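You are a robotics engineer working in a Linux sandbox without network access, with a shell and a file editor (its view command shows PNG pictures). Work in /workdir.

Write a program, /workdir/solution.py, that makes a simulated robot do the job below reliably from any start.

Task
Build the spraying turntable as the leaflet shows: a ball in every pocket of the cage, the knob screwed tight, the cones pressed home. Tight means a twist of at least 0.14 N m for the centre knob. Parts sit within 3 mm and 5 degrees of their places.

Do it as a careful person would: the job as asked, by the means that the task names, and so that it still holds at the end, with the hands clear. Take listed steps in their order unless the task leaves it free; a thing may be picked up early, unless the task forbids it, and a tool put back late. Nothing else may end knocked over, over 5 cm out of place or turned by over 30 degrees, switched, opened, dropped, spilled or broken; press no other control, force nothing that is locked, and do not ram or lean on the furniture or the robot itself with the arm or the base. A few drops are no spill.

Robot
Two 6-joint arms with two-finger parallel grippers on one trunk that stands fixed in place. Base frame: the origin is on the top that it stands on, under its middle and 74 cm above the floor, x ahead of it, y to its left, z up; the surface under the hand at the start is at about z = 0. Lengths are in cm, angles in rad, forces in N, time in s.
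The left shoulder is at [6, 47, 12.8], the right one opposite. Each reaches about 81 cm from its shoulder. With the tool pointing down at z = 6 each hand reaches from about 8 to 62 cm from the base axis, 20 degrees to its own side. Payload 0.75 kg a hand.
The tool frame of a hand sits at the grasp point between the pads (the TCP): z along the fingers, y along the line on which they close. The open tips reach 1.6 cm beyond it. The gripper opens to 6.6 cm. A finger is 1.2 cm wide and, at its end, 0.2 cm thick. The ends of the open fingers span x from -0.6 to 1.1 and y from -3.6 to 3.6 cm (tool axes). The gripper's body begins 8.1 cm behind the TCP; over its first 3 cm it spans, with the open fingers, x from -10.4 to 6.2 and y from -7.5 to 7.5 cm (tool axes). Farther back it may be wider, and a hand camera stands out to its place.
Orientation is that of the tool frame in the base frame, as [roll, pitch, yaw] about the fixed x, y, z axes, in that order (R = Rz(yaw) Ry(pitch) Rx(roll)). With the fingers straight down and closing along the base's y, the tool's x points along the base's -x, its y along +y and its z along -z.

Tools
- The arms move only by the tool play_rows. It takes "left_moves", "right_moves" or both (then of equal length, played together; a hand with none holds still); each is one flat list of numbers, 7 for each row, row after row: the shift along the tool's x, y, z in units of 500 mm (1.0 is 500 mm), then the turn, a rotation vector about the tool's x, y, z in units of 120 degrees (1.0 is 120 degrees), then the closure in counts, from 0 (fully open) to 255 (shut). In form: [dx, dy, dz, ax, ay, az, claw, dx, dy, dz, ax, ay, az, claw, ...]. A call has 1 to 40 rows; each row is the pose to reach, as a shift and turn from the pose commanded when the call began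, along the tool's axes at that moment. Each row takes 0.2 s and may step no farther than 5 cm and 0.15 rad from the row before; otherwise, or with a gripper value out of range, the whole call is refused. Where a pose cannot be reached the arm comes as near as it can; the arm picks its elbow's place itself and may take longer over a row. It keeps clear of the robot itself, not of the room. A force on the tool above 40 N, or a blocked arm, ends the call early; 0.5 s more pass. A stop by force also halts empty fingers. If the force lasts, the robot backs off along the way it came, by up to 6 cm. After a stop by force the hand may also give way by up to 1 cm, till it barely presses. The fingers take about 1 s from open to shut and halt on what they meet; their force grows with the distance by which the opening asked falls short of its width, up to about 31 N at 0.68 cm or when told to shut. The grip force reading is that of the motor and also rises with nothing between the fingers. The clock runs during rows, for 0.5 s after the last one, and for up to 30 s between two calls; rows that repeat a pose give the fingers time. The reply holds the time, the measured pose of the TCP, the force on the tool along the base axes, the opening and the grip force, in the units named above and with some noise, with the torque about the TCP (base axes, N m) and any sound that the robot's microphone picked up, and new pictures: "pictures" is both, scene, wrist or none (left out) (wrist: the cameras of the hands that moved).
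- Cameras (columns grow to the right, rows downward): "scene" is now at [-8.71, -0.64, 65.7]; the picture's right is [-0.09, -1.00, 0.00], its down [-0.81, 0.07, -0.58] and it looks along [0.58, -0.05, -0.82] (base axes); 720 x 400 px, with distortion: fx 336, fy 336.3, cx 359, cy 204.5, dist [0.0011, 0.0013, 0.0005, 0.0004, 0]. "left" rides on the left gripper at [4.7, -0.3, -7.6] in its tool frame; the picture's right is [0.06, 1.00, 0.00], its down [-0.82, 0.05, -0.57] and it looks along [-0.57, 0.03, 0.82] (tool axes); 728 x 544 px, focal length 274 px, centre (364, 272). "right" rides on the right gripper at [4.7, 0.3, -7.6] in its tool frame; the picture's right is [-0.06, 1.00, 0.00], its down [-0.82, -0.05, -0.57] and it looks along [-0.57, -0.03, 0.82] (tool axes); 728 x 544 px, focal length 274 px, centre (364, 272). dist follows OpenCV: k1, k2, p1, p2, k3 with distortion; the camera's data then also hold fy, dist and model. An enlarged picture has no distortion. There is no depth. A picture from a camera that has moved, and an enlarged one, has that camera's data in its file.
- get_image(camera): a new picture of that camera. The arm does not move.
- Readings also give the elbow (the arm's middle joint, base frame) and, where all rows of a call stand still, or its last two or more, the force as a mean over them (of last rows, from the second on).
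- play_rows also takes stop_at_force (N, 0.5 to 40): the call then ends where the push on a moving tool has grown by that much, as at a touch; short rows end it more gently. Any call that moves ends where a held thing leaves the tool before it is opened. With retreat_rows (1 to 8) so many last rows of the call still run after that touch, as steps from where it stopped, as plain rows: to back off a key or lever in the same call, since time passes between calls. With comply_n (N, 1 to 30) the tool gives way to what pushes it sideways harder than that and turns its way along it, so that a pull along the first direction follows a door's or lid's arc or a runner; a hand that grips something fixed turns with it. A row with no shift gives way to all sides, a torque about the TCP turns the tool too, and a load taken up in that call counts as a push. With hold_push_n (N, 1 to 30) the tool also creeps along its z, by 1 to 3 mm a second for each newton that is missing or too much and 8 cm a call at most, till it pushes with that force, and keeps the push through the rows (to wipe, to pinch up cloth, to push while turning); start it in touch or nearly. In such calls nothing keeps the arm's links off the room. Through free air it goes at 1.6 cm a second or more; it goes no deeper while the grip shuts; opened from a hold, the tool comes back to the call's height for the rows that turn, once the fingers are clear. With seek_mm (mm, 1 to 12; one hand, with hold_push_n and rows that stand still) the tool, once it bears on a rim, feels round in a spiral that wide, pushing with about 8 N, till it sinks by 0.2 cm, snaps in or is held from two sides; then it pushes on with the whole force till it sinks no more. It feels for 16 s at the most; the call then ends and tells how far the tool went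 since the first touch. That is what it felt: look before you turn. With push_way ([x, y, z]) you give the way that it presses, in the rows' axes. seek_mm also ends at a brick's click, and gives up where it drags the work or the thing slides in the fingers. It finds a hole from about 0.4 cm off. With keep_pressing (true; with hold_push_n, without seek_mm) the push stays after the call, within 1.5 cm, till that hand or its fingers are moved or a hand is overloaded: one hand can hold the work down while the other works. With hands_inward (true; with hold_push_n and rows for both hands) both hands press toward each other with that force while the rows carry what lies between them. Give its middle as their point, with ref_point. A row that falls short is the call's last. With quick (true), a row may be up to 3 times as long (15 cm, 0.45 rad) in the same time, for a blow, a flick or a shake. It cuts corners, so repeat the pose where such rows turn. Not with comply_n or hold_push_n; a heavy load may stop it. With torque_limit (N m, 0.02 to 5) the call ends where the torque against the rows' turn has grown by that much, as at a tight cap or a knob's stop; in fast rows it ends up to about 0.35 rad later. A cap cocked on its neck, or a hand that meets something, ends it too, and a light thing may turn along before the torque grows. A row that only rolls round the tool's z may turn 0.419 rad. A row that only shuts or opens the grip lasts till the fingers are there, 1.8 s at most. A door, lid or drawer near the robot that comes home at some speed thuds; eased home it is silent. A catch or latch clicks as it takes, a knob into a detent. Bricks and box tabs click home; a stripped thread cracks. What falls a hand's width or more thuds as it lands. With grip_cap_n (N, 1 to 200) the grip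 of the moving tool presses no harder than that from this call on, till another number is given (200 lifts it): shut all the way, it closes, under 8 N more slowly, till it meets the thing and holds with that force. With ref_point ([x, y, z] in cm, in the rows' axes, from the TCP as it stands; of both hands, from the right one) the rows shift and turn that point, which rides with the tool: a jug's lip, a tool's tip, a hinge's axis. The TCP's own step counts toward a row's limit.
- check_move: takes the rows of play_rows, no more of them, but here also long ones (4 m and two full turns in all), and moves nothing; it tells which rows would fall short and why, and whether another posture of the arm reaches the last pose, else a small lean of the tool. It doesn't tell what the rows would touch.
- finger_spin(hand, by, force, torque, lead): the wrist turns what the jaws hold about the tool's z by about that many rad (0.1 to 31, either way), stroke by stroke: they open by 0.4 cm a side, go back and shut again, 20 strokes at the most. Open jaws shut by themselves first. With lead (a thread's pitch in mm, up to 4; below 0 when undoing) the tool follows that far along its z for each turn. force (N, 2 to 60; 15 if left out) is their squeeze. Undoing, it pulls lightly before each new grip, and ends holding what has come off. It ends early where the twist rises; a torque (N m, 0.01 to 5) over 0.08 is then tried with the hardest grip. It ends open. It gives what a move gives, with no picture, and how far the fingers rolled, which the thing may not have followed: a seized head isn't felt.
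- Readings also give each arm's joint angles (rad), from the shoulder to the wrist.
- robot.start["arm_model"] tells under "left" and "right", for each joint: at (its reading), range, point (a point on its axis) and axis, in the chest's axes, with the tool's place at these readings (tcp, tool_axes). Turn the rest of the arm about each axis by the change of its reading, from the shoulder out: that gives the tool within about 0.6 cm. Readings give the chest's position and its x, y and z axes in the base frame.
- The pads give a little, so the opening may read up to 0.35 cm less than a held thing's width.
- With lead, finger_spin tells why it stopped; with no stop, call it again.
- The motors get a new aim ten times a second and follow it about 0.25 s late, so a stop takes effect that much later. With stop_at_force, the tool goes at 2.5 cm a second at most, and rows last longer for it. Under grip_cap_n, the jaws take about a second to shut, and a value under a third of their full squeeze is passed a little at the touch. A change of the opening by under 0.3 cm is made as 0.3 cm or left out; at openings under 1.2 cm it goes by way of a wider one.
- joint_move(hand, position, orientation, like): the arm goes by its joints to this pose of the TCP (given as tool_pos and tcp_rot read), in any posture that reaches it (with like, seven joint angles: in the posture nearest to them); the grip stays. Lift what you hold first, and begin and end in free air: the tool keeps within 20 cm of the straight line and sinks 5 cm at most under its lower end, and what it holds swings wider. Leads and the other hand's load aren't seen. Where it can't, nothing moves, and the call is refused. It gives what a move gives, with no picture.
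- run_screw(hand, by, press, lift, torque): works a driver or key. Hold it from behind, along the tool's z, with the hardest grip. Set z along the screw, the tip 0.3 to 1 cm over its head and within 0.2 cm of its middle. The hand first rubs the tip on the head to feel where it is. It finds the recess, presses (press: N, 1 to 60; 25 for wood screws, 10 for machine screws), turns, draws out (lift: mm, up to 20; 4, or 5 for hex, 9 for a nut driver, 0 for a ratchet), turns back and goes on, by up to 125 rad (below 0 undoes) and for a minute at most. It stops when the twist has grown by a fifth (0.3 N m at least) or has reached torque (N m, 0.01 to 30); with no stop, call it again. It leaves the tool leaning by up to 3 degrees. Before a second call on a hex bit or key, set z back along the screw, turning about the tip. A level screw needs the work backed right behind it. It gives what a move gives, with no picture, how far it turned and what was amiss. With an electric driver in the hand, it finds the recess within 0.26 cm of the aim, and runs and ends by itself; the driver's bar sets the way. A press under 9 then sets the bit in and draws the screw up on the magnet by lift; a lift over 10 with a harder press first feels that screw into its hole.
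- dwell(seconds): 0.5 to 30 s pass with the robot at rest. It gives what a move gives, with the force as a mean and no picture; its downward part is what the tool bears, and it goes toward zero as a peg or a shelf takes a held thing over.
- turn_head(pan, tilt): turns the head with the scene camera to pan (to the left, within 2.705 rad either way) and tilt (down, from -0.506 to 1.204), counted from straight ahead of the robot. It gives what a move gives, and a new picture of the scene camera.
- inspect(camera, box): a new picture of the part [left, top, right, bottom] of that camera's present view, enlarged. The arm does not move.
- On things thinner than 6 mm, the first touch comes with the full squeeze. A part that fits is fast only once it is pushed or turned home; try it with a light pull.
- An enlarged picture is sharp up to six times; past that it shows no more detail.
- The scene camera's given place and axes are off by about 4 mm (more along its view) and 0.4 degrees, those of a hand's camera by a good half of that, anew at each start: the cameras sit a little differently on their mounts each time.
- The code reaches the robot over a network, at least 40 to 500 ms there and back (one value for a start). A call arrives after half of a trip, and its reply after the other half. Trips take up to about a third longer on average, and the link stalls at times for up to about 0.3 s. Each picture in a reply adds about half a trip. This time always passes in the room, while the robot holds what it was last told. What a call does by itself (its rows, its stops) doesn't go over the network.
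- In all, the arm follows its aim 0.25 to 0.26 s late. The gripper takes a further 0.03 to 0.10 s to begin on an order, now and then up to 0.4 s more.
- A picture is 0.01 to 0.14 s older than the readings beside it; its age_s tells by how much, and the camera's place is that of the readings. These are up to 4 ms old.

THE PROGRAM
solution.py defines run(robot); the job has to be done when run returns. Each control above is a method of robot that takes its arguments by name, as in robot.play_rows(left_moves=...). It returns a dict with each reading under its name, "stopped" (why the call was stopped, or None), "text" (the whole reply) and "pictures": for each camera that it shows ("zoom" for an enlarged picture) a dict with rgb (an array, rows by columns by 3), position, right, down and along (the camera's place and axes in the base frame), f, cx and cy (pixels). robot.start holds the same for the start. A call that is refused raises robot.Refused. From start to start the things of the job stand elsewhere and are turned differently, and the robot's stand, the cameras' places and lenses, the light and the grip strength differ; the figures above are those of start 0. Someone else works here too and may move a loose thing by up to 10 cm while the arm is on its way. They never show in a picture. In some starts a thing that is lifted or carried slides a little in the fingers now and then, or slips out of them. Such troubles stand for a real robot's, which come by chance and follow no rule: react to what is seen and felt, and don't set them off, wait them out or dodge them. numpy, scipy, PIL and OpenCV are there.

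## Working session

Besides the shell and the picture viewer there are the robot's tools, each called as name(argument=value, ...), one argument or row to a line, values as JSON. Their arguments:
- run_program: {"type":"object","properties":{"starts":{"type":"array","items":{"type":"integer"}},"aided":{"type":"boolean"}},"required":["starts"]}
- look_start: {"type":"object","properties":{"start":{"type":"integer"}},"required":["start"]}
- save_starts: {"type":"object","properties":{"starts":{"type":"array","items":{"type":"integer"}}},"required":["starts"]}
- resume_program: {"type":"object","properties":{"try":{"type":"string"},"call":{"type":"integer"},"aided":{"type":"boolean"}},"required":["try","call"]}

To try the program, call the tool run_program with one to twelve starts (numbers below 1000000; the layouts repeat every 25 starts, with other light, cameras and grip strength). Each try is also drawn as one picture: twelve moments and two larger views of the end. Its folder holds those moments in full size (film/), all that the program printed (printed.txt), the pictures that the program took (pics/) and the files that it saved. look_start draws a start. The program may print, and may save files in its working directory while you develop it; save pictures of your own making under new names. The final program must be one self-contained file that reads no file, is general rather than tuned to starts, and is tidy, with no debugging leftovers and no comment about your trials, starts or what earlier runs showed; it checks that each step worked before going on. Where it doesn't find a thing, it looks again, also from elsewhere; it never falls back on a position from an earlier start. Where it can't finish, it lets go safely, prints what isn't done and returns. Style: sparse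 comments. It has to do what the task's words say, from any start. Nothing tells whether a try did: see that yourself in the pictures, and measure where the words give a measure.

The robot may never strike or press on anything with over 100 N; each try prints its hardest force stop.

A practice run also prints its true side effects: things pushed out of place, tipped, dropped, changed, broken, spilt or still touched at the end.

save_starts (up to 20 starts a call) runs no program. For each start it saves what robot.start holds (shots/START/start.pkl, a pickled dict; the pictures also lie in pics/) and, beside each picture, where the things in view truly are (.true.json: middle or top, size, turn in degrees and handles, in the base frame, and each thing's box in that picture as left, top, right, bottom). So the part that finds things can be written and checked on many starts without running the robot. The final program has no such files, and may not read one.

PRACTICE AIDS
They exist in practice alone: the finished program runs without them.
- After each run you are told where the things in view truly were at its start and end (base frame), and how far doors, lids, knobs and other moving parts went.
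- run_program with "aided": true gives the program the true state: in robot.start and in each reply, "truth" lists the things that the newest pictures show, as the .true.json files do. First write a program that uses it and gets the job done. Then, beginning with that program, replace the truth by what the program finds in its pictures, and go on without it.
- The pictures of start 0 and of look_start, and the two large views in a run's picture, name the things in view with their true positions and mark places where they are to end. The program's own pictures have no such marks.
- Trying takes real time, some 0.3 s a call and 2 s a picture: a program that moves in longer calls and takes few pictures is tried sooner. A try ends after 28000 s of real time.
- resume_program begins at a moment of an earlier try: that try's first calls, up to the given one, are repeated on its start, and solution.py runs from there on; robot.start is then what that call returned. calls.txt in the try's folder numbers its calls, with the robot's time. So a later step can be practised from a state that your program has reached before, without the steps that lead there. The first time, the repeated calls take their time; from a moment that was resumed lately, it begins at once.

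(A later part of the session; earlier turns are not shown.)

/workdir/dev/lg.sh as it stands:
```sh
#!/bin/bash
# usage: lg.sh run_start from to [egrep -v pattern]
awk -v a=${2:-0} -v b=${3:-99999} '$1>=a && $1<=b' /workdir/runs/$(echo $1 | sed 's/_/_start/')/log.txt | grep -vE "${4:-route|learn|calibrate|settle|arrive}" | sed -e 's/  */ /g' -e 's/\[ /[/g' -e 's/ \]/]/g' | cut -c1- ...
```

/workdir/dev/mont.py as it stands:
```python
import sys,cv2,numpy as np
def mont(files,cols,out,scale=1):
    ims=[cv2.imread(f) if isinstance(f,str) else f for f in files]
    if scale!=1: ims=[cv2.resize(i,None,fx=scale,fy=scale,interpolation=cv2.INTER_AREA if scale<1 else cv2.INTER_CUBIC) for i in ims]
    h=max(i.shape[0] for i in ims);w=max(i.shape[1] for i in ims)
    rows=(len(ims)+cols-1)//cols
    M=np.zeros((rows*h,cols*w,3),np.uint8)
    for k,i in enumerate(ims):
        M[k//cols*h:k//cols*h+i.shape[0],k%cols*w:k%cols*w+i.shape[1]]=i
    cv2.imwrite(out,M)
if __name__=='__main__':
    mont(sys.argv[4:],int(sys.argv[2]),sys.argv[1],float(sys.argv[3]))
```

```bash
cd /workdir && W=200 dev/lg.sh 043_205 363 512 "settle\|route\|arrive" | head -110; grep -h "seat cone" runs/04[0-3]*/log.txt | awk '$5>0.8' | sed 's/\[/ /;s/\]/ /' | awk '{print $8}' | sort -n | awk '{b=int($1*2+100)/2-50; h[b]++} END{for(k in h) print k,h[k]}' | sort -n
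```

```text
363 watch 0.84 [0.09 -0. 0. 0. 0. 0.01]
363 seat knob 0 0.97 [-0.04 -0.08 -0.47] 0.9906629 60.900986
363 seat cone 0 0.16 [0.18 -0.21 9.64] 0.9873887 223.96442
363 seat cone 1 0.00 [0. 0. 0.] 0.9964644 230.43555
363 seat cone 2 0.00 [0. 0. 0.] 1.0003438 224.39035
363 seat cone 3 0.00 [0. 0. 0.] 0.9874619 215.30884
363 survey [31.77 -0.72 3.9] {'ball': array([], dtype=float64), 'knob': array([], dtype=float64), 'cone': array([[39.04, -29.55, 1.3], [55.18, -33.35, 1.3], [59.83, -38.48, 2.16], [43.67, -0.48, 1.3]]
363 ===== the cones pressed home clock 685.50 real 801.13
363 ===== cone clock 685.50 real 801.13
363 plan cone 1.88 right [39.04 -29.55 1.3] lean 0.90 False
363 route right [42.91 -30.62 7.05] 0.00 [0.22 0.65 1.28 0.4 1.83 -2.63]
364 arrive right [-2.13 -2.89 -1.42 -4.27 -4.02 -4.39] [1. 1. -1. 1. -1. -1.] [0. 18.52 9.26 37.46 20.12 0.] None [0. -0.8 -0.34 0.14 0.23 0.]
365 cone seen 0.99 [-0.17 0.01 -0.09] [0.96 -0.27 0.] [0.96 -0.27 0.] [0.97 0.97 0.2 0.99 0.97 0.37 0.22 0.38]
368 grip 2.45 [-1.1 -0.13 1.87]
369 carry 0.00 1 [0.75 -0.21 -0.62]
369 route right [32.83 6.04 8.93] 1.08 [1.33 0.98 0.7 -0.81 1.57 -1.44]
370 arrive right [-2.5 5.09 0.09 1.15 -2.17 5.58] [1. 1. 1. -1. -1. 1.] [0. 18.78 9.38 36.24 18.18 0.] cone [0. -1.13 -0.57 -0.29 0.04 -0.]
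371 watch 0.41 [0.17 -0.03 0. 0. 0. -0.04]
372 slides [0.85 0.21 0.11 0.61 0.52 0.25 0.63 0.6 0.14 0.83 0.11 0.37]
372 aim [0.56 0.44 0.85 0.6] hand [-1.41 -0.01 0.05 -0.27 0.03 -0.03] stack [-0.46 -0.05 0.5 0.02 -0.06 0.11] grip [-0.01 0.05 0.04 -0.24 -0.37 -0.31]
373 settle [-2.41 0.61 -0.99] [4.06 -12.62 27.01 0.11 -15.74 13.31]
374 settle [-0.68 1. 2.92] [1.3 -1.96 -9.83 1.27 5.95 -3.2]
375 settle [-0.37 0.17 1.49] [0.4 -1.49 -2.73 1.3 2.51 -0.82]
375 hover [-0.44 -0.24 -2.06]
376 enter 0.20 [1.14 -0.37 1.17] [0.8 4.6 1.]
377 enter 0.55 [1.02 -0.3 2.96] [-3.9 -17.3 1.2]
378 press 4 [0.4 3.7 5.1] [0.31 -0.21 4.16] [-1.9 -5.04 2.85 4.9 -2.4 -3.84] 2.45 
379 press 7 [1.4 8.7 9.8] [-0.43 0.15 7.02] [-1.68 -7.65 -0.3 9.75 -0.09 -5.3] 2.45 
380 press 0 [2.7 12.5 -2.6] [-0.16 0.07 6.7] [-0.99 4.83 -11.12 5.77 6.46 -3.13] 2.45 
382 ===== cone clock 733.30 real 858.91
382 come over 0.63 left lean 0.00
382 route right [36. -45. 34.] 0.00 [0.02 -0.11 1.32 0.08 1.96 0.06]
383 arrive right [4.77 6.59 0.49 0.4 3.56 3.57] [-1. -1. 1. 1. 1. 1.] [0. 18.78 9.38 36.24 18.18 0.] None [0. -0.6 -0.55 0.03 0.01 0.]
383 route left [33.67 5.62 13.6] 0.00 [0.97 0.51 1.14 0.04 1.47 -0.07]
384 arrive left [-3.9 4.02 -13.76 2.49 0.15 -1.8] [1. 1. -1. 1. -1. 1.] [0. 18.28 9.35 38.44 20.62 0.] None [0. -1. -0.6 0.01 -0. -0.]
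385 watch 0.76 [0.01 -0.13 0. -0. -0. 0.14]
388 settle [-0.41 -1.14 0.82] [2.49 1.78 -6.86 -1.26 5.37 1.27]
389 settle [-0.41 -1.04 0.92] [2.39 2.41 -4.49 -1.25 2.37 1.16]
391 press 6 [-0.9 1.8 9.1] [0.24 -0.25 0.36] [-1.91 -0.45 -0.49 4.27 -0.78 -1.06] 2.48 
392 press 9 [1.7 -5.2 14.9] [0.69 -0.56 1.17] [-1.46 0.04 -2.86 2.24 -0.05 -0.02] 2.48 
393 press 12 [0.7 -2.4 17.8] [0.75 -0.57 1.68] [-0.3 -1.29 0.42 -0.75 -4.33 3.86] 2.48 
394 press 15 [2.1 -3. 21.1] [0.34 -0.57 3.58] [-0.01 -2.58 -2.13 0.17 0.64 2.14] 2.48 
395 press 18 [-1.1 0.7 25.9] [-0.37 -0.1 3.57] [-1.25 1.97 -3.36 4.75 4.53 4.95] 2.48 
396 press 21 [2.3 -4.9 31.7] [-0.17 -0.11 3.67] [-1.63 1.63 -3.13 4.88 3.76 1.51] 2.48 
397 press 24 [2.5 -4.9 34.] [0.13 -0.12 3.76] [-2.18 1.61 -3.1 5.03 2.9 -3.1] 2.45 
398 press 0 [-1.6 2.4 5.7] [0.49 -0.68 2.86] [-1.42 0.95 1.47 3.31 -6.23 -0.16] 2.45 
400 ===== cone clock 774.30 real 918.04
400 plan cone 1.89 right [43.67 -0.48 1.3] lean 0.90 False
400 route left [36. 50. 32.] 0.00 [-0.1 -0.15 1.43 0.04 1.84 -0.09]
401 arrive left [8.1 -5.93 25.33 3.16 -7.26 11.7] [-1. -1. 1. 0.22 1. -1.] [0. 17.99 10.59 38.52 20.62 0.] None [0. -0.62 -0.58 0.01 -0.01 -0.]
401 route right [46.28 -3.53 7.05] 0.58 [0.57 1.08 0.45 0.75 1.69 -1.62]
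402 arrive right [-1.16 -21.48 38.04 -3.97 -16.91 -13.64] [1. 0.89 1. 1. -1. -1.] [0. 18.35 9.31 36.27 18.22 0.] None [0. -1.15 -0.56 0.27 0.02 -0.]
403 cone seen 1.00 [-0.06 0.14 0.1] [0.64 -0.77 0.] [0.65 -0.76 0.] [1. 0.23 1. 1. 0.89 0.48 0.48 0.37]
406 grip 2.45 [-1.22 -0.03 2.1]
407 carry 0.00 2 [0.68 -0.39 -0.63]
407 route right [29.19 -6.86 9.16] 2.43 [1.33 0.58 1.43 -0.76 1.54 -1.03]
408 arrive right [3.86 -4.57 -6.47 3.18 -4.42 -0.21] [-1. 1. -1. -1. -1. 1.] [0. 20. 7.53 34.4 17.63 0.] cone [0. -0.85 -0.42 -0.25 0.17 0.]
409 watch 0.50 [-0. 0.08 -0. -0. 0. 0.37]
410 slides [0.83 0.19 0.83 0.57 0.38 0.34 0.65 0.36 0.16 0.3 0.09 0.82]
410 aim [0.56 0.52 0.83 0.55 0. 0.68] hand [-0.66 -1.26 -0.9 0.13 0.1 0.31] stack [-0.09 -0.01 0.12 -0.07 -0.01 -0.09] grip [1.74 0.19 0.3 -0.28 -0.51 -0.35]
411 settle [-0.29 -2.41 -1.89] [-1.02 -2.68 11.59 1.26 -4.13 6.99]
412 settle [0.24 -0.35 0.97] [-1.7 -2.35 -1.11 2.85 1.28 -2.83]
412 hover [0.14 -0.9 -2.58]
413 enter 0.20 [0.2 0.24 1.17] [0.8 1.1 2.3]
414 enter 0.55 [-0.12 -0.59 2.32] [-0.7 -4. 3.4]
415 enter 0.85 [-0.77 -0.61 3.54] [0. -1.8 6.4]
416 press 4 [1.7 6.7 7.7] [-1.19 -0.47 5.12] [-1.28 -5.29 -2.34 11.06 3.75 1.01] 2.45 
417 press 0 [3.2 10.6 -4.5] [-0.52 -0.53 5.05] [-0.15 1.6 -3.01 3.63 5.41 1.1] 2.45 
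419 ===== cone clock 815.00 real 973.02
419 come over 0.21 right lean 0.00
419 route right [30.04 -7.05 13.79] 0.38 [0.99 0.39 1.34 0.08 1.45 -0.29]
420 arrive right [2.15 0.96 -8.16 0.23 -1.03 1.58] [-1. 0.99 1. 1. -1. 1.] [0. 20. 7.53 34.4 17.63 0.] None [0. -0.92 -0.58 0.03 0.01 0.]
421 watch 0.72 [0.18 -0.35 0. 0. -0. -0.35]
424 settle [-0.79 0.56 1.85] [1.88 -2.57 -3.45 0.41 5.44 1.85]
426 press 6 [-0.5 -0.9 9.7] [-0.05 0.06 1.03] [-1.43 0.46 -4.39 3.58 6.12 -2.09] 2.45 
427 press 9 [1.6 4. 15.3] [-0.24 0.24 1.63] [-0.63 2.18 -5.66 3.04 7.23 3.18] 2.45 
428 press 12 [-0.5 0.8 15.9] [-0.11 0.27 2.16] [-0.15 1.14 -3.74 1.48 4.27 -1.96] 2.45 
429 press 15 [-0.7 -0.4 15.8] [0.13 0.21 5.77] [-0.96 -4.05 -6.07 2.13 8.95 -2.53] 2.45 snap
430 press 0 [1.1 1.8 5.2] [-0.12 0.34 5.61] [0.95 -0.7 1.68 -0.74 -3.3 2.13] 2.45 
432 ===== cone clock 841.10 real 1011.86
432 plan cone 2.90 right [59.83 -38.48 2.16] lean 1.10 False
432 route right [57.03 -41.92 6.73] 4.38 [-0.2 0.45 1.75 1.22 0.85 -1.83]
433 arrive right [6.43 2.31 2.46 2.3 -9.54 1.91] [-1. 1. 1. 1. -1. -1.] [0. 19.92 8.47 34.42 17.6 0.] None [0. -1. -0.64 0.23 0.1 0.]
434 cone seen 0.94 [0. 0.07 -0.09] [-0.59 -0.71 -0.38] [-0.58 -0.72 -0.38] [0.94 0.18 0.49 0.51 0.42 0.94 0.94 0.15]
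437 settle [-2.06 -0.08 -2.54] [-1.9 4.71 -3.96 -18.33 10.03 16.22]
438 settle [-0.77 0.99 0.79] [-0.59 0.22 -3.23 -6.72 10.02 5.61]
439 grip 2.45 [-1.54 0.04 1.7]
440 carry 0.00 1 [0.78 0.44 -0.45]
440 route right [24.47 0.63 9.04] 1.68 [1.45 0.38 1.94 -1.52 0.85 -0.94]
441 arrive right [-1.85 1.17 6.27 -6.56 -3.73 5.85] [1. 1. 1. -1. -0.93 1.] [0. 19.73 8.18 35.25 15.58 0.] cone [0. -0.96 -0.63 -0.22 0.19 0.]
442 watch 0.62 [0.23 0.09 -0. 0. -0. 0.48]
443 slides [0.83 0.61 0.22 0.58 0.47 0.15 0.6 0.57 0.07 0.81 0.19 0.23]
443 aim [0.57 0.66 0.77 0.7 0.42 0.58 0.77 0.95] hand [-0.62 -0.12 -1.01 0.13 0.09 -0.02] stack [-0.33 -0.11 0.4 0.11 -0.01 -0.] grip [0.53 0.28 -0.37 0.25 0.62 0.51]
444 settle [-1.79 0.4 -0.63] [4.21 1.29 0.67 -0.05 2.06 7.97]
445 settle [-0.05 0.02 -0.32] [0.19 -0.58 -0.29 1.21 0.59 4.05]
445 hover [-0.08 -0.48 -3.93]
446 enter 0.20 [0.46 -0.36 1.38] [-0.5 0.8 3.6]
447 enter 0.55 [0.47 -0.29 2.82] [1.4 -2.1 6.8]
448 press 4 [0.3 2.4 7.2] [0.6 -0.41 4.] [0.44 -0.83 -4.16 10.94 5.56 -6.61] 2.45 
449 press 7 [0.9 1.4 10.3] [0.69 -0.34 5.58] [0.9 -0.76 -5.17 11.79 7.31 -11.1] 2.45 
450 press 0 [0.6 -5.1 3.6] [0.54 0.16 5.37] [-2.31 -0.2 -2.11 4.84 -3.93 -1.71] 2.45 
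452 ===== cone clock 881.40 real 1067.86
452 come over 0.37 right lean 0.00
452 route right [25.33 1.16 13.74] 0.72 [1.15 0.59 1. 0.08 1.58 0.4]
453 arrive right [0.43 9.19 -18.55 1.2 9.92 2.39] [-1. 1. 1. 1. -1. 1.] [0. 19.73 8.18 35.25 15.58 0.] None [0. -1.02 -0.59 0.03 0.01 0.]
454 watch 0.58 [-0.06 -0.04 0. -0. -0. 0.22]
457 settle [0.55 -0.42 2.04] [-0.9 -2.75 -2.11 -1.02 4.3 -0.39]
458 settle [-0.17 0.24 -0.04] [0.74 -3.56 6.38 -0.62 -7.77 -1.69]
460 press 6 [-2.7 -5.2 10.4] [0.09 -0.03 0.48] [-0.5 1.13 -3.6 0.78 4.19 1.7] 2.45 
461 press 9 [-3. -3.7 12.1] [0.09 -0.02 0.78] [-0.52 1.15 -3.02 0.82 3.43 3.73] 2.45 
-2 4
-1.5 17
-1 29
-0.5 40
0 24
0.5 4
1.5 1
```

```bash
cd /workdir && python3 - <<'EOF'
import glob,re
for f in sorted(glob.glob('runs/0[34]*/log.txt')):
    if f<'runs/033': continue
    L=open(f).read().splitlines(); out=[]; last=None; cur=None
    for l in L:
        m=re.match(r'(\d+)\s+press (\S+) \[(.*?)\] \[(.*?)\] \[.*?\] (\S+)\s*(.*)',l)
        if 'come over' in l: cur=[l.split()[4][0]]
        if m:
            F=float(m[2]); z=float(m[4].split()[2])
            if cur is None:
                if F==0: last=z
                if 'snap' in m[6]: out.append('EARLYSNAP')
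            elif F>0: cur.append((F,z,'snap' in m[6]))
            elif len(cur)>1:
                p=cur[1:]; out.append('%s %.1f+%.1f>%.1f@%d%s'%(cur[0],last or 0,p[-2][1] if len(p)>1 else 0,p[-1][1],p[-1][0],'' if p[-1][2] else ' NOSNAP')); cur=None
    if out: print(f[5:-8],' | '.join(out))
EOF
```

```text
034_start0 r 4.9+4.9>7.1@18 | r 6.3+1.7>5.7@15 | r 5.9+2.1>6.1@15 | r 5.1+2.4>5.6@18
034_start1 r 5.5+1.2>4.8@15 | r 6.1+3.3>4.6@15 | l 4.9+1.6>5.6@12 | r 5.5+1.4>5.0@18
034_start10 r 5.9+1.5>4.6@18 | l 5.8+3.2>4.9@12 | r 5.0+1.3>4.7@12 | r 5.3+2.7>6.4@21
034_start13 r 5.4+1.2>4.9@15 | r 6.0+1.0>4.3@12 | r 5.0+2.2>6.1@18 | l 6.1+1.6>5.1@12
034_start14 r 5.7+0.4>4.4@12 | r 4.9+1.8>5.9@15 | r 5.3+3.3>6.9@18 | r 5.6+0.7>4.6@12
034_start18 r 5.4+1.0>4.8@12 | r 4.8+1.4>5.0@18 | r 4.9+2.0>5.6@18 | r 5.3+0.9>4.5@18
034_start19 r 6.0+0.8>5.1@12 | r 5.7+2.0>5.9@15 | r 5.9+1.4>5.5@15 | l 5.2+1.3>5.1@18
034_start20 r 4.6+1.5>5.0@15 | r 6.0+1.0>5.0@15 | r 5.0+2.2>5.9@15 | l 6.4+3.7>5.3@15
034_start22 l -0.0+4.2>5.5@7 NOSNAP | r -0.0+1.2>5.2@15 | r 5.5+0.8>5.0@18 | r 5.1+0.7>4.4@15 | l 5.5+2.2>5.9@15
034_start4 EARLYSNAP | r 8.9+5.6>7.0@30 NOSNAP | r 4.7+2.2>5.9@15 | r 5.9+1.3>4.5@15 | r 5.0+1.1>4.5@18
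035_start23 r 5.0+1.5>5.0@18 | l 5.0+0.6>4.8@12 | l 5.1+1.2>4.9@18 | r 3.8+1.0>4.7@15
035_start39 r 5.1+1.2>5.1@15 | r 5.5+2.3>5.3@15 | r 6.2+2.8>6.4@15 | r 5.6+2.1>6.0@15
035_start40 r 6.0+3.5>5.8@18 | r 5.7+0.8>5.0@15 | r 6.2+0.7>4.8@12 | l 5.3+1.8>5.5@18
035_start41 r 5.7+1.3>4.7@12 | r 4.0+1.1>4.3@12 | r 5.3+0.9>4.4@15 | r 5.4+1.0>4.8@18
035_start42 r 6.4+1.2>4.8@12 | l 5.3+1.9>5.9@12 | r 5.0+1.1>4.4@12 | r 5.3+0.5>4.5@12
035_start47 r 5.5+0.5>4.4@12 | r 4.8+1.5>4.7@12 | r 5.7+1.6>5.1@15 | l 5.4+1.9>5.9@18
035_start53 l 5.1+1.2>4.5@15 | r 5.2+1.2>4.7@15 | r 5.2+1.2>4.6@18 | r 5.5+1.4>5.1@12
035_start55 r 5.4+2.2>6.0@15 | l 4.8+1.8>7.0@15 | r 5.6+1.2>4.7@12 | r 5.0+2.8>6.7@12
035_start57 r 3.1+4.9>6.1@10 NOSNAP | r 3.1+1.0>4.8@18 | r 5.5+0.7>4.1@15 | r 5.9+0.7>4.6@15 | l 4.7+2.0>5.8@15
035_start58 r 6.1+2.2>6.0@15 | r 5.2+1.8>5.6@18 | l 5.2+1.1>4.8@12 | r 4.8+1.8>5.5@15
035_start61 r 5.6+2.7>6.2@15 | l 4.8+1.3>5.3@18 | l 5.2+1.5>5.4@15 | r 5.5+2.4>6.4@15
035_start62 r 6.7+2.1>5.4@18 | r 5.1+2.5>6.3@18 | l 6.2+2.6>4.5@15 | l 5.4+0.9>3.9@15
037_start119 r 5.4+2.2>5.7@18 | r 4.7+1.4>5.2@15 | r 5.7+2.0>5.7@15 | l 4.2+0.6>4.6@15
041_start12 r 5.7+1.5>5.0@15 | r 5.5+1.9>5.2@15 | r 5.8+1.3>5.2@12 | l 4.8+1.9>5.6@15
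041_start4 r 6.2+0.9>4.5@18 | r 5.0+3.5>7.2@15 | r 6.0+0.5>4.3@15 | r 4.9+1.7>5.1@18
041_start7 r 5.1+2.0>5.4@15 | r 5.1+2.5>6.2@12 | l 4.8+0.6>4.4@12 | r 4.9+2.0>6.1@18
042_start104 r 5.9+2.8>5.3@18 | r 5.5+1.7>5.3@15 | r 5.1+2.5>6.6@18 | r 5.2+3.3>4.8@18
042_start119 r 5.4+4.3>5.8@18 | r 5.3+1.3>5.0@15 | r 7.2+2.0>5.9@15 | l 5.2+1.4>5.1@18
042_start37 l 4.8+3.8>5.8@15 | r 6.3+1.2>5.3@12 | r 5.5+1.8>5.2@18 | r 5.5+1.0>5.2@15
042_start38 r 5.2+1.7>5.5@18 | r 5.8+1.5>5.2@18 | r 6.0+2.1>5.9@18 | l 5.6+2.0>5.8@15
042_start43 r 5.7+0.5>4.0@15 | r 5.2+2.1>5.8@21 | r 5.4+2.3>5.8@15 | r 5.4+2.4>5.8@15
042_start44 r 5.4+2.1>6.0@12 | r 4.6+4.3>5.8@15 | r 5.1+2.3>6.3@15 | l 4.5+1.2>5.4@15
042_start45 r 4.8+2.1>5.8@18 | r 6.3+2.6>6.0@18 | r 5.0+2.1>5.7@15 | l 5.5+0.9>4.8@18
042_start46 r 6.1+3.0>4.5@12 | r 5.0+1.3>4.6@18 | r 5.1+2.6>5.5@15 | r 5.4+1.0>5.0@15
042_start48 r 5.8+0.7>3.8@12 | l 6.0+1.7>5.5@18 | l 5.4+2.5>6.0@18 | r 5.4+0.8>4.8@12
042_start49 r 5.6+1.5>5.2@15 | l 4.9+1.8>5.2@15 | l 5.6+0.6>4.0@12 | r 4.8+0.7>4.8@15
042_start50 r 5.3+1.3>4.9@15 | r 5.6+3.6>4.7@12 | r 6.3+1.4>4.4@12 | r 5.6+0.7>4.4@12
042_start54 r 5.9+3.5>4.8@18 | r 6.8+0.7>3.1@12 | r 5.8+1.2>4.5@15 | r 5.3+1.2>4.9@15
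043_start200 r 5.2+1.4>5.1@18 | r 5.6+1.8>5.1@15 | r 6.7+2.1>6.1@15 | r 5.4+2.7>6.9@24
043_start201 r 5.4+0.5>4.2@12 | r 5.0+1.7>5.2@15 | l 5.2+3.6>5.8@18 | r 5.2+2.9>6.4@18
043_start202 r 6.2+1.5>5.6@15 | r 5.6+0.9>4.6@15 | r 5.9+0.3>4.0@12 | r 5.7+1.6>5.3@15
043_start203 l 5.7+1.6>5.5@15 | r 4.6+3.0>4.3@18 | r 5.0+0.9>4.7@12 | r 5.9+1.8>5.8@15
043_start204 r 6.8+1.3>4.5@21 | r 5.7+0.6>4.1@12 | r 6.0+1.4>5.0@15 | r 5.4+0.6>3.9@15
043_start205 l 6.7+3.7>3.8@24 NOSNAP | r 5.0+2.2>5.8@15 | r 5.4+2.5>6.0@18 | r 5.1+1.8>5.3@15
043_start206 l 5.9+2.9>5.3@15 | r 5.3+2.5>6.2@15 | l 5.2+3.3>7.3@15 | l 4.8+1.3>5.4@18
043_start207 r 5.2+1.7>5.5@15 | r 5.6+0.5>3.9@12 | r 5.4+1.2>4.8@12 | l 5.8+2.5>6.1@15
043_start208 r 5.6+2.6>6.1@12 | r 5.3+1.6>5.4@15 | r 4.9+1.6>5.4@18 | l 4.7+1.9>5.3@18
043_start209 r 6.4+2.9>6.5@15 | r 5.4+1.8>5.5@12 | r 4.8+2.2>5.7@15 | l 5.0+1.2>5.1@15
043_start210 r 5.3+1.4>5.7@12 | l 5.0+3.8>5.4@12 | r 5.2+1.7>5.4@15 | r 6.3+2.4>6.1@18
043_start211 r 5.6+1.6>5.7@18 | r 5.8+1.4>5.5@15 | l 5.2+1.6>5.2@15 | r 5.3+1.8>5.6@18
```

```bash
cd /workdir && W=190 dev/lg.sh 043_203 345 500 "settle|route|arrive|slides" | head -90
```

```text
349 disc platter 0.78 [31.76 -0.71 3.9]
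350 watch 0.85 [0.01 0.02 0. 0. 0. -0.02]
350 seat knob 0 0.97 [0.24 -0.17 -0.89] 0.9963266 60.342545
350 seat cone 0 0.00 [0. 0. 0.] 0.9782769 230.33566
350 seat cone 1 0.00 [0. 0. 0.] 0.9786463 228.2373
350 seat cone 2 0.01 [-0.04 0.03 6.59] 0.98578995 226.5813
350 seat cone 3 0.00 [0. 0. 0.] 0.97883856 225.29462
350 survey [31.76 -0.71 3.9] {'ball': array([[3.37, 17.24, 1.25]]), 'knob': array([], dtype=float64), 'cone': array([[64.83, -29.61, 2.15], [41.12, -29.31, 2.15], [54.11, -28.54, 1.3], [42.6
350 ===== the cones pressed home clock 559.40 real 699.63
350 ===== cone clock 559.40 real 699.63
350 plan cone 2.63 right [41.12 -29.31 2.15] lean 1.10 False
352 cone seen 0.99 [0.66 -0.39 -0.78] [-0.82 -0.58 0.] [-0.53 -0.76 -0.38] [0.46 0.26 0.25 0.63 0.99 0.99 0.28 0.17 0.44 0.46 0.22 0.17]
352 plan cone 2.89 right [42.61 -20.95 1.3] lean 0.70 False
354 cone seen 1.00 [-0.05 0.02 0.] [-0.49 -0.87 0.] [-0.5 -0.87 0.] [1. 0.23 1. 1. 0.95 0.3 0.38 0.28]
359 grip 2.44 [-1.05 0.05 2.22]
360 carry 0.00 1 [0.47 0.45 -0.76]
362 watch 0.36 [-0.12 -0.08 0. 0. 0. -0.03]
363 aim [0.32 0.36 0.85 0.26] hand [-0.47 -0.27 -0.19 -0. -0.12 0.14] stack [-0.09 -0. 0.3 0.05 -0.04 -0.02] grip [-0.11 0.12 0.22 0.2 -0.56 0.17]
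368 hover [0.53 -0.22 -1.8]
369 enter 0.20 [-0.09 -0.61 -0.6] [-0.7 -1.5 2.]
370 enter 0.55 [-1.08 0.2 2.31] [-2.5 -8.1 3.1]
371 enter 0.85 [-0.67 0.22 3.26] [-2.9 -8.9 4.2]
372 press 4 [0.6 1.5 7.] [-1.06 0.4 3.73] [-1.91 -2.37 0.72 20.2 -3.84 -20.86] 2.44 
373 press 7 [-0.2 1.7 10.1] [0.07 0.75 5.36] [-1.31 -2.31 -0.67 7.21 -3.63 -9.81] 2.44 
374 press 0 [-0.2 -0.8 5.3] [-0.81 0.33 5.74] [-0.37 -1.63 0.92 9.43 -2.56 -13.2] 2.44 
376 ===== cone clock 604.80 real 755.07
376 come over 0.63 left lean 0.00
379 watch 0.70 [0.18 0.09 -0. -0. -0. -0.45]
383 press 6 [3.9 -3. 13.6] [-1.04 0.28 0.54] [0.77 0.65 -3.01 1.45 7.61 -0.93] 2.44 
384 press 9 [3.7 -3.2 16.8] [-1.17 0.28 1.01] [0.15 0.63 -2.72 3.45 7.59 -1.88] 2.44 
385 press 12 [0.6 -0.8 18.8] [-1.09 0.15 1.59] [-0.79 -0.56 -1.04 5.77 5. 1.58] 2.44 
386 press 15 [3.2 -4.4 19.5] [-0.39 -0.51 5.49] [0.17 -7.23 -0.91 2.39 2.5 -1.84] 2.44 snap
387 press 0 [6. -8.4 -0.2] [-0.59 -0.05 5.07] [1.36 3.32 -4.32 -0.85 6.12 -0.84] 2.44 
389 ===== cone clock 632.80 real 789.11
389 plan cone 4.19 right [41.78 -29.7 1.38] lean 1.27 False
392 cone seen 0.93 [0.01 -0.09 -0.08] [-0.82 -0.57 0.] [-0.82 -0.58 0.] [0.87 0.27 0.93 0.91 0.13 0.2 0.49 0.49 0.16]
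395 grip 2.46 [2.03 -0.12 1.38]
396 carry 0.00 2 [0.92 -0.27 -0.29]
398 watch 0.48 [0.11 -0.39 0. 0. -0. 0.37]
399 aim [0.48 0.53 0.8 0. 0.15 0.95] hand [0.22 0.17 -0.44 -0.04 0. -0.08] stack [-0.15 -0.05 0.14 -0.01 -0.1 -0.1] grip [-1.04 0.04 1.39 -0.07 -2.25 0.24]
404 hover [-0.4 -1.22 -5.43]
405 enter 0.20 [-0.34 0.19 -0.06] [-0.3 -7.5 6.8]
406 enter 0.55 [-0.97 -0.1 -0.11] [-0.7 -4.8 9.7]
407 enter 0.85 [-1.02 -0.06 -0.12] [-1.1 -3.5 12.]
408 press 4 [-1.6 1. 9.6] [-1.04 -0.1 0.01] [-0.99 -6.37 -1.48 14.71 -5.23 1.44] 2.44 
410 watch 0.49 [0.15 0.52 0. -0. 0. 0.82]
411 aim [0.47 0.53 0.8 0. 0.6 0.96] hand [0. -0.21 -0.69 -0.11 0.05 -0.] stack [-0.15 -0.06 0.12 0. -0.12 -0.08] grip [-0.12 0.01 0.28 0.07 -0.39 -0.19]
416 hover [-0.33 -1.41 -3.66]
417 enter 0.20 [-0.78 -0.77 -0.53] [-0.3 -3.7 4.1]
418 enter 0.55 [-1.29 -0.83 -0.57] [-2. -5.9 8.8]
419 enter 0.85 [-2.13 -0.91 -0.65] [-2.3 -6.8 11.3]
420 press 4 [-0.3 6.4 0.3] [-2.01 -1.05 -0.38] [4.55 0.36 1.61 2.06 8.56 0.6] 2.44 
422 watch 0.49 [-0.02 0.06 0. -0. 0. 0.97]
423 aim [0.47 0.52 0.8 0. 0.35 1.] hand [0.03 -0.28 -0.78 -0.04 0.05 -0.26] stack [-0.14 -0.09 0.08 0.05 -0.13 -0.] grip [-0.03 0.01 0.11 0.07 -0.58 -0.18]
426 hover [-0.05 -0.42 -4.02]
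427 enter 0.20 [-0.49 0.46 -0.6] [-0.4 0.4 7.5]
428 enter 0.55 [-1.68 0.82 -0.37] [-2. -1.7 11.]
429 enter 0.85 [-2.13 0.96 -0.32] [-2. -3.7 14.2]
430 press 4 [-0.6 2.8 9.7] [-2.14 0.94 -0.17] [1.85 -4.94 -3.98 15.04 -4.03 -2.43] 2.44 
432 watch 0.48 [0.03 0.19 -0. -0. -0. 1.4]
433 aim [0.45 0.52 0.77 0. 0. 0.94] hand [-0.11 -0.41 -0.13 -0.01 0.09 0.02] stack [-0.14 -0.07 0.12 0.02 -0.11 -0.04] grip [0. -0.02 -0.28 -0. 0.14 0.01]
435 hover [0.27 -0.07 -1.59]
436 enter 0.20 [-0.65 0.04 -0.54] [-1. -8.5 5.6]
437 enter 0.55 [-1.06 0.22 -0.46] [-3.5 -11.3 9.5]
438 enter 0.85 [-1.59 0.45 -0.3] [-2.6 -9.2 10.5]
439 press 4 [-0.4 5.2 2.8] [-2.13 0.49 -0.03] [3.97 -1.24 -1.91 6.65 2.84 4.67] 2.44 
441 watch 0.47 [0.29 0.07 0. -0. 0. 1.57]
442 aim [0.47 0.52 0.76 0. 0. 0.93] hand [0.01 -0.24 -0.77 -0.07 0.05 0.06] stack [-0.13 -0.05 0.1 0.02 -0.11 -0.08] grip [0.14 -0.01 -0.39 0. 0.22 -0.]
445 hover [0.45 -0.45 -2.14]
446 enter 0.20 [1.04 -1.45 -1.03] [0.9 -1.1 2.7]
447 enter 0.55 [0.93 -1.33 -0.8] [-0.6 -3.7 6.1]
448 enter 0.85 [0.81 -1.36 -0.83] [-0.6 -7.1 10.6]
449 press 4 [-0.8 4.2 9.4] [-0.41 -1.45 -0.5] [-1.23 -3.6 0.17 9.36 1.94 1.65] 2.44 
451 watch 0.46 [0.16 0.07 0. -0. 0. 1.11]
452 aim [0.45 0.5 0.8 0. 0. 0.96] hand [0.33 -0.32 -0.1 -0.02 0.11 -0.06] stack [-0.18 -0.07 0.14 0.02 -0.13 -0.07] grip [0.03 0.02 -0.11 -0. -0.21 0.01]
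453 hover [0.21 -0.69 -4.03]
454 enter 0.20 [-0.09 -0.35 -0.1] [-0.6 -0.6 4.3]
455 enter 0.55 [-0.39 -0.35 -0.11] [-0.4 -0.8 6.8]
456 enter 0.85 [-1.31 -0.17 0.03] [-1.1 -1.6 9.9]
457 press 4 [-2.1 -3.8 9.8] [-1.41 -0.18 0.14] [0.16 -5.45 -1.25 14.22 -2.85 6.27] 2.44 
459 watch 0.46 [0.13 0.08 -0. 0. 0. 1.33]
460 aim [0.49 0.5 0.77 0. 0. 1.] hand [-0.17 -0.32 0.17 -0.02 0.15 0.05] stack [-0.1 -0.03 0.06 -0.02 -0.13 -0.08] grip [0.05 -0. -0.18 0.01 0.05 -0.02]
462 hover [0.06 -1.09 -3.19]
463 enter 0.20 [-0.6 0.57 -0.35] [-1.1 0. 2.9]
464 enter 0.55 [-1.26 0.63 -0.2] [-1.2 -1.2 7.1]
465 enter 0.85 [-1.52 0.9 -0.44] [-1.8 -2.9 9.4]
466 press 4 [-1.2 -1.7 8.3] [-1.51 0.89 -0.34] [0.31 -4.23 -5.73 15.86 -4.18 -2.76] 2.44 
468 watch 0.47 [0.09 0.04 0. -0. 0. 1.05]
469 aim [0.49 0.51 0.79 0. 0. 0.98] hand [-0.17 0.26 -0.43 -0.03 0.11 0.03] stack [-0.11 -0.05 0.07 0. -0.13 -0.08] grip [0.06 0. -0.08 -0. -0.11 0.]
471 hover [0. 0. -3.72]
```

```bash
cd /workdir && W=190 dev/lg.sh 043_203 472 701 "settle|route|arrive|slides|enter|hover|watch|press|seat" | head -50; ls runs/043_start203/seen | sed -n '1,400p' | awk -F_ '$1>=395 && $1<=412 || $1>=484 && $1<=492 || $1>=616 && $1<=650' | tr '\n' ' '
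```

```text
476 SETBACK the cone does not go into its socket 
476 ===== round clock 751.90 real 1111.27
485 disc platter 0.68 [31.75 -0.69 3.9]
486 survey [31.74 -0.69 3.9] {'ball': array([[3.37, 17.24, 1.25]]), 'knob': array([], dtype=float64), 'cone': array([[64.83, -29.61, 2.15], [54.13, -28.54, 1.3]])}
486 ===== cone clock 758.60 real 1128.22
486 carry 0.00 0 [-0.58 0.74 -0.35]
489 aim [0.72 0.82 0.32 0.69 0.64 1.] hand [0.24 -0.17 -0.55 0.11 0.12 -0.11] stack [-0.11 -0.01 0.22 0.01 -0.11 -0.03] grip [0.07 -0.02 -1.87 -0.15 5.44 0.42]
503 ===== cone clock 791.30 real 1201.36
503 come over 0.32 right lean 0.00
519 ===== cone clock 818.40 real 1238.84
519 plan cone 5.62 right [64.83 -29.61 2.15] lean 1.27 False
521 cone seen 0.91 [-0.05 0. -0.06] [-0.02 -0.92 -0.38] [0. -0.92 -0.38] [0.91 0.68 0.68 0.15 0.91 0.91 0.19 0.13]
527 grip 2.44 [1.82 0.14 1.51]
528 carry 0.00 1 [0.95 -0.1 -0.29]
531 aim [0.51 0.47 0.77 0. 0.5 0.32 0.99 0.58] hand [0.5 0.52 0.06 -0.18 0.01 0.01] stack [-0.1 -0.01 0.1 -0.04 -0.12 -0.12] grip [0.03 0.08 0.16 0.15 -2.94 -0.49]
542 aim [0.5 0.45 0.77 0. 0.35 0.26 1. 0.6] hand [0.21 -0.48 -0.09 -0.05 0.25 -0.07] stack [-0.07 -0.01 0.06 -0.02 -0.12 -0.07] grip [-0.07 0.03 0.11 -0.03 -0.32 0.08]
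551 aim [0.48 0.45 0.74 0. 0.1 0.26 1. 0.59] hand [-0.13 0.28 -0.45 -0.09 0.05 0.07] stack [-0.04 -0.01 0.04 -0.03 -0.11 -0.09] grip [-0.02 -0.04 -0.06 0.01 0.21 -0.03]
559 aim [0.49 0.45 0.74 0. 0. 0.31 0.98 0.65] hand [-0.06 0.08 -0.39 -0.09 0.17 0.09] stack [-0.09 -0.02 0.1 -0.03 -0.11 -0.08] grip [-0.05 -0. 0.09 0.01 -0.12 -0.02]
570 aim [0.51 0.43 0.74 0. 0. 0.34 0.99 0.66] hand [-0.16 0.31 -0.42 -0.08 0.04 -0.01] stack [-0.02 -0.01 0.01 -0.04 -0.11 -0.07] grip [-0.02 -0.01 -0.07 -0.02 0.33 0.05]
582 aim [0.51 0.44 0.73 0. 0. 0.34 1. 0.71] hand [-0.18 0.14 -0.27 -0.09 0.16 0.05] stack [-0.07 -0.01 0.08 -0.06 -0.1 -0.08] grip [0.02 0. -0. 0.03 -0.21 -0.07]
594 aim [0.52 0.45 0.74 0. 0. 0.41 1. 0.75] hand [-0.34 -0.01 -0.33 -0.08 0.18 0.08] stack [-0.02 -0. -0.01 -0.06 -0.11 -0.08] grip [-0.05 0.02 0.11 -0.02 -0.18 0.05]
606 aim [0.48 0.48 0.75 0. 0. 0.42 0.99 0.77] hand [-0.17 0.14 -0.28 -0.07 0.08 0.01] stack [-0.05 -0.01 0.04 -0.06 -0.1 -0.08] grip [0.01 -0.02 -0.12 0.01 0.43 -0.04]
616 SETBACK the cone does not go into its socket 
616 ===== round clock 952.90 real 1531.49
625 disc platter 0.63 [31.74 -0.69 3.9]
626 survey [31.74 -0.69 3.9] {'ball': array([], dtype=float64), 'knob': array([], dtype=float64), 'cone': array([[54.14, -28.55, 1.3]])}
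626 ===== cone clock 959.80 real 1547.07
626 carry 0.00 1 [-0.83 0.43 -0.34]
629 aim [0.77 0.8 0.54 0.8 0.57 0.52 0.99 0.91] hand [0.3 0.01 0.13 0.23 0.17 0.06] stack [-0.14 0. 0.27 0.03 -0.12 0.05] grip [0.47 -0.21 -1.48 -0.17 2.09 0.47]
638 ===== cone clock 986.50 real 1593.78
638 come over 0.27 right lean 0.00
649 ===== cone clock 1005.50 real 1620.75
649 relay 36.40 1.61
649 plan cone 1.61 right [54.14 -28.55 1.3] lean 1.90 [20.09 -14.9 1.3]
651 cone seen 0.95 [-0.06 -0. 0.03] [0.3 0.95 0.] [0.31 0.95 0.] [0.95 0.21 0.93 0.29 0.14 0.22 0.65 0.49]
654 grip 2.44 [-1.38 0.18 0.15]
655 carry 0.00 0 [0.28 -0.16 -0.95]
659 plan cone 0.82 right [20.09 -14.9 1.3] lean 0.70 False
661 cone seen 1.00 [-0.04 0.17 0.] [0.86 -0.5 0.] [0.87 -0.5 0.] [1. 0.35 0.25 1. 1. 0.32 0.3 0.37]
664 grip 2.44 [-0.91 -0.04 2.07]
665 carry 0.00 0 [0.49 -0.41 -0.77]
668 aim [0.63 0.43 0.83 0.47 0.93 0.34 0.79 1. 0.62 0.8] hand [-0.69 0.36 -0.39 -0.01 -0. 0.06] stack [-0.12 0.02 0.12 0.03 -0.07 -0.01] grip [-0.1 -0.1 0.48 -0.26 -0.26 -0.22]
680 ===== cone clock 1065.90 real 1694.99
680 come over 0.15 right lean 0.00
692 ===== cone clock 1086.30 real 1731.81
692 ===== cone clock 1086.30 real 1731.82
692 ===== cone clock 1086.30 real 1731.82
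692 ===== cone clock 1086.30 real 1731.82
692 ===== round clock 1086.30 real 1731.82
700 disc platter 0.57 [31.75 -0.69 3.9]
399_7_aim.jpg 399_8_aim.jpg 411_0_aim.jpg 411_9_aim.jpg 486_3_seats.jpg 486_4_survey.jpg 489_5_aim.jpg 489_6_aim.jpg 626_4_seats.jpg 626_5_survey.jpg 629_6_aim.jpg 629_7_aim.jpg 
```

```bash
cd /workdir && python3 dev/mont.py /tmp/m.png 2 1 runs/043_start203/seen/399_7_aim.jpg runs/043_start203/seen/399_8_aim.jpg runs/043_start203/seen/531_*aim.jpg && echo ok
```

```text
ok
```

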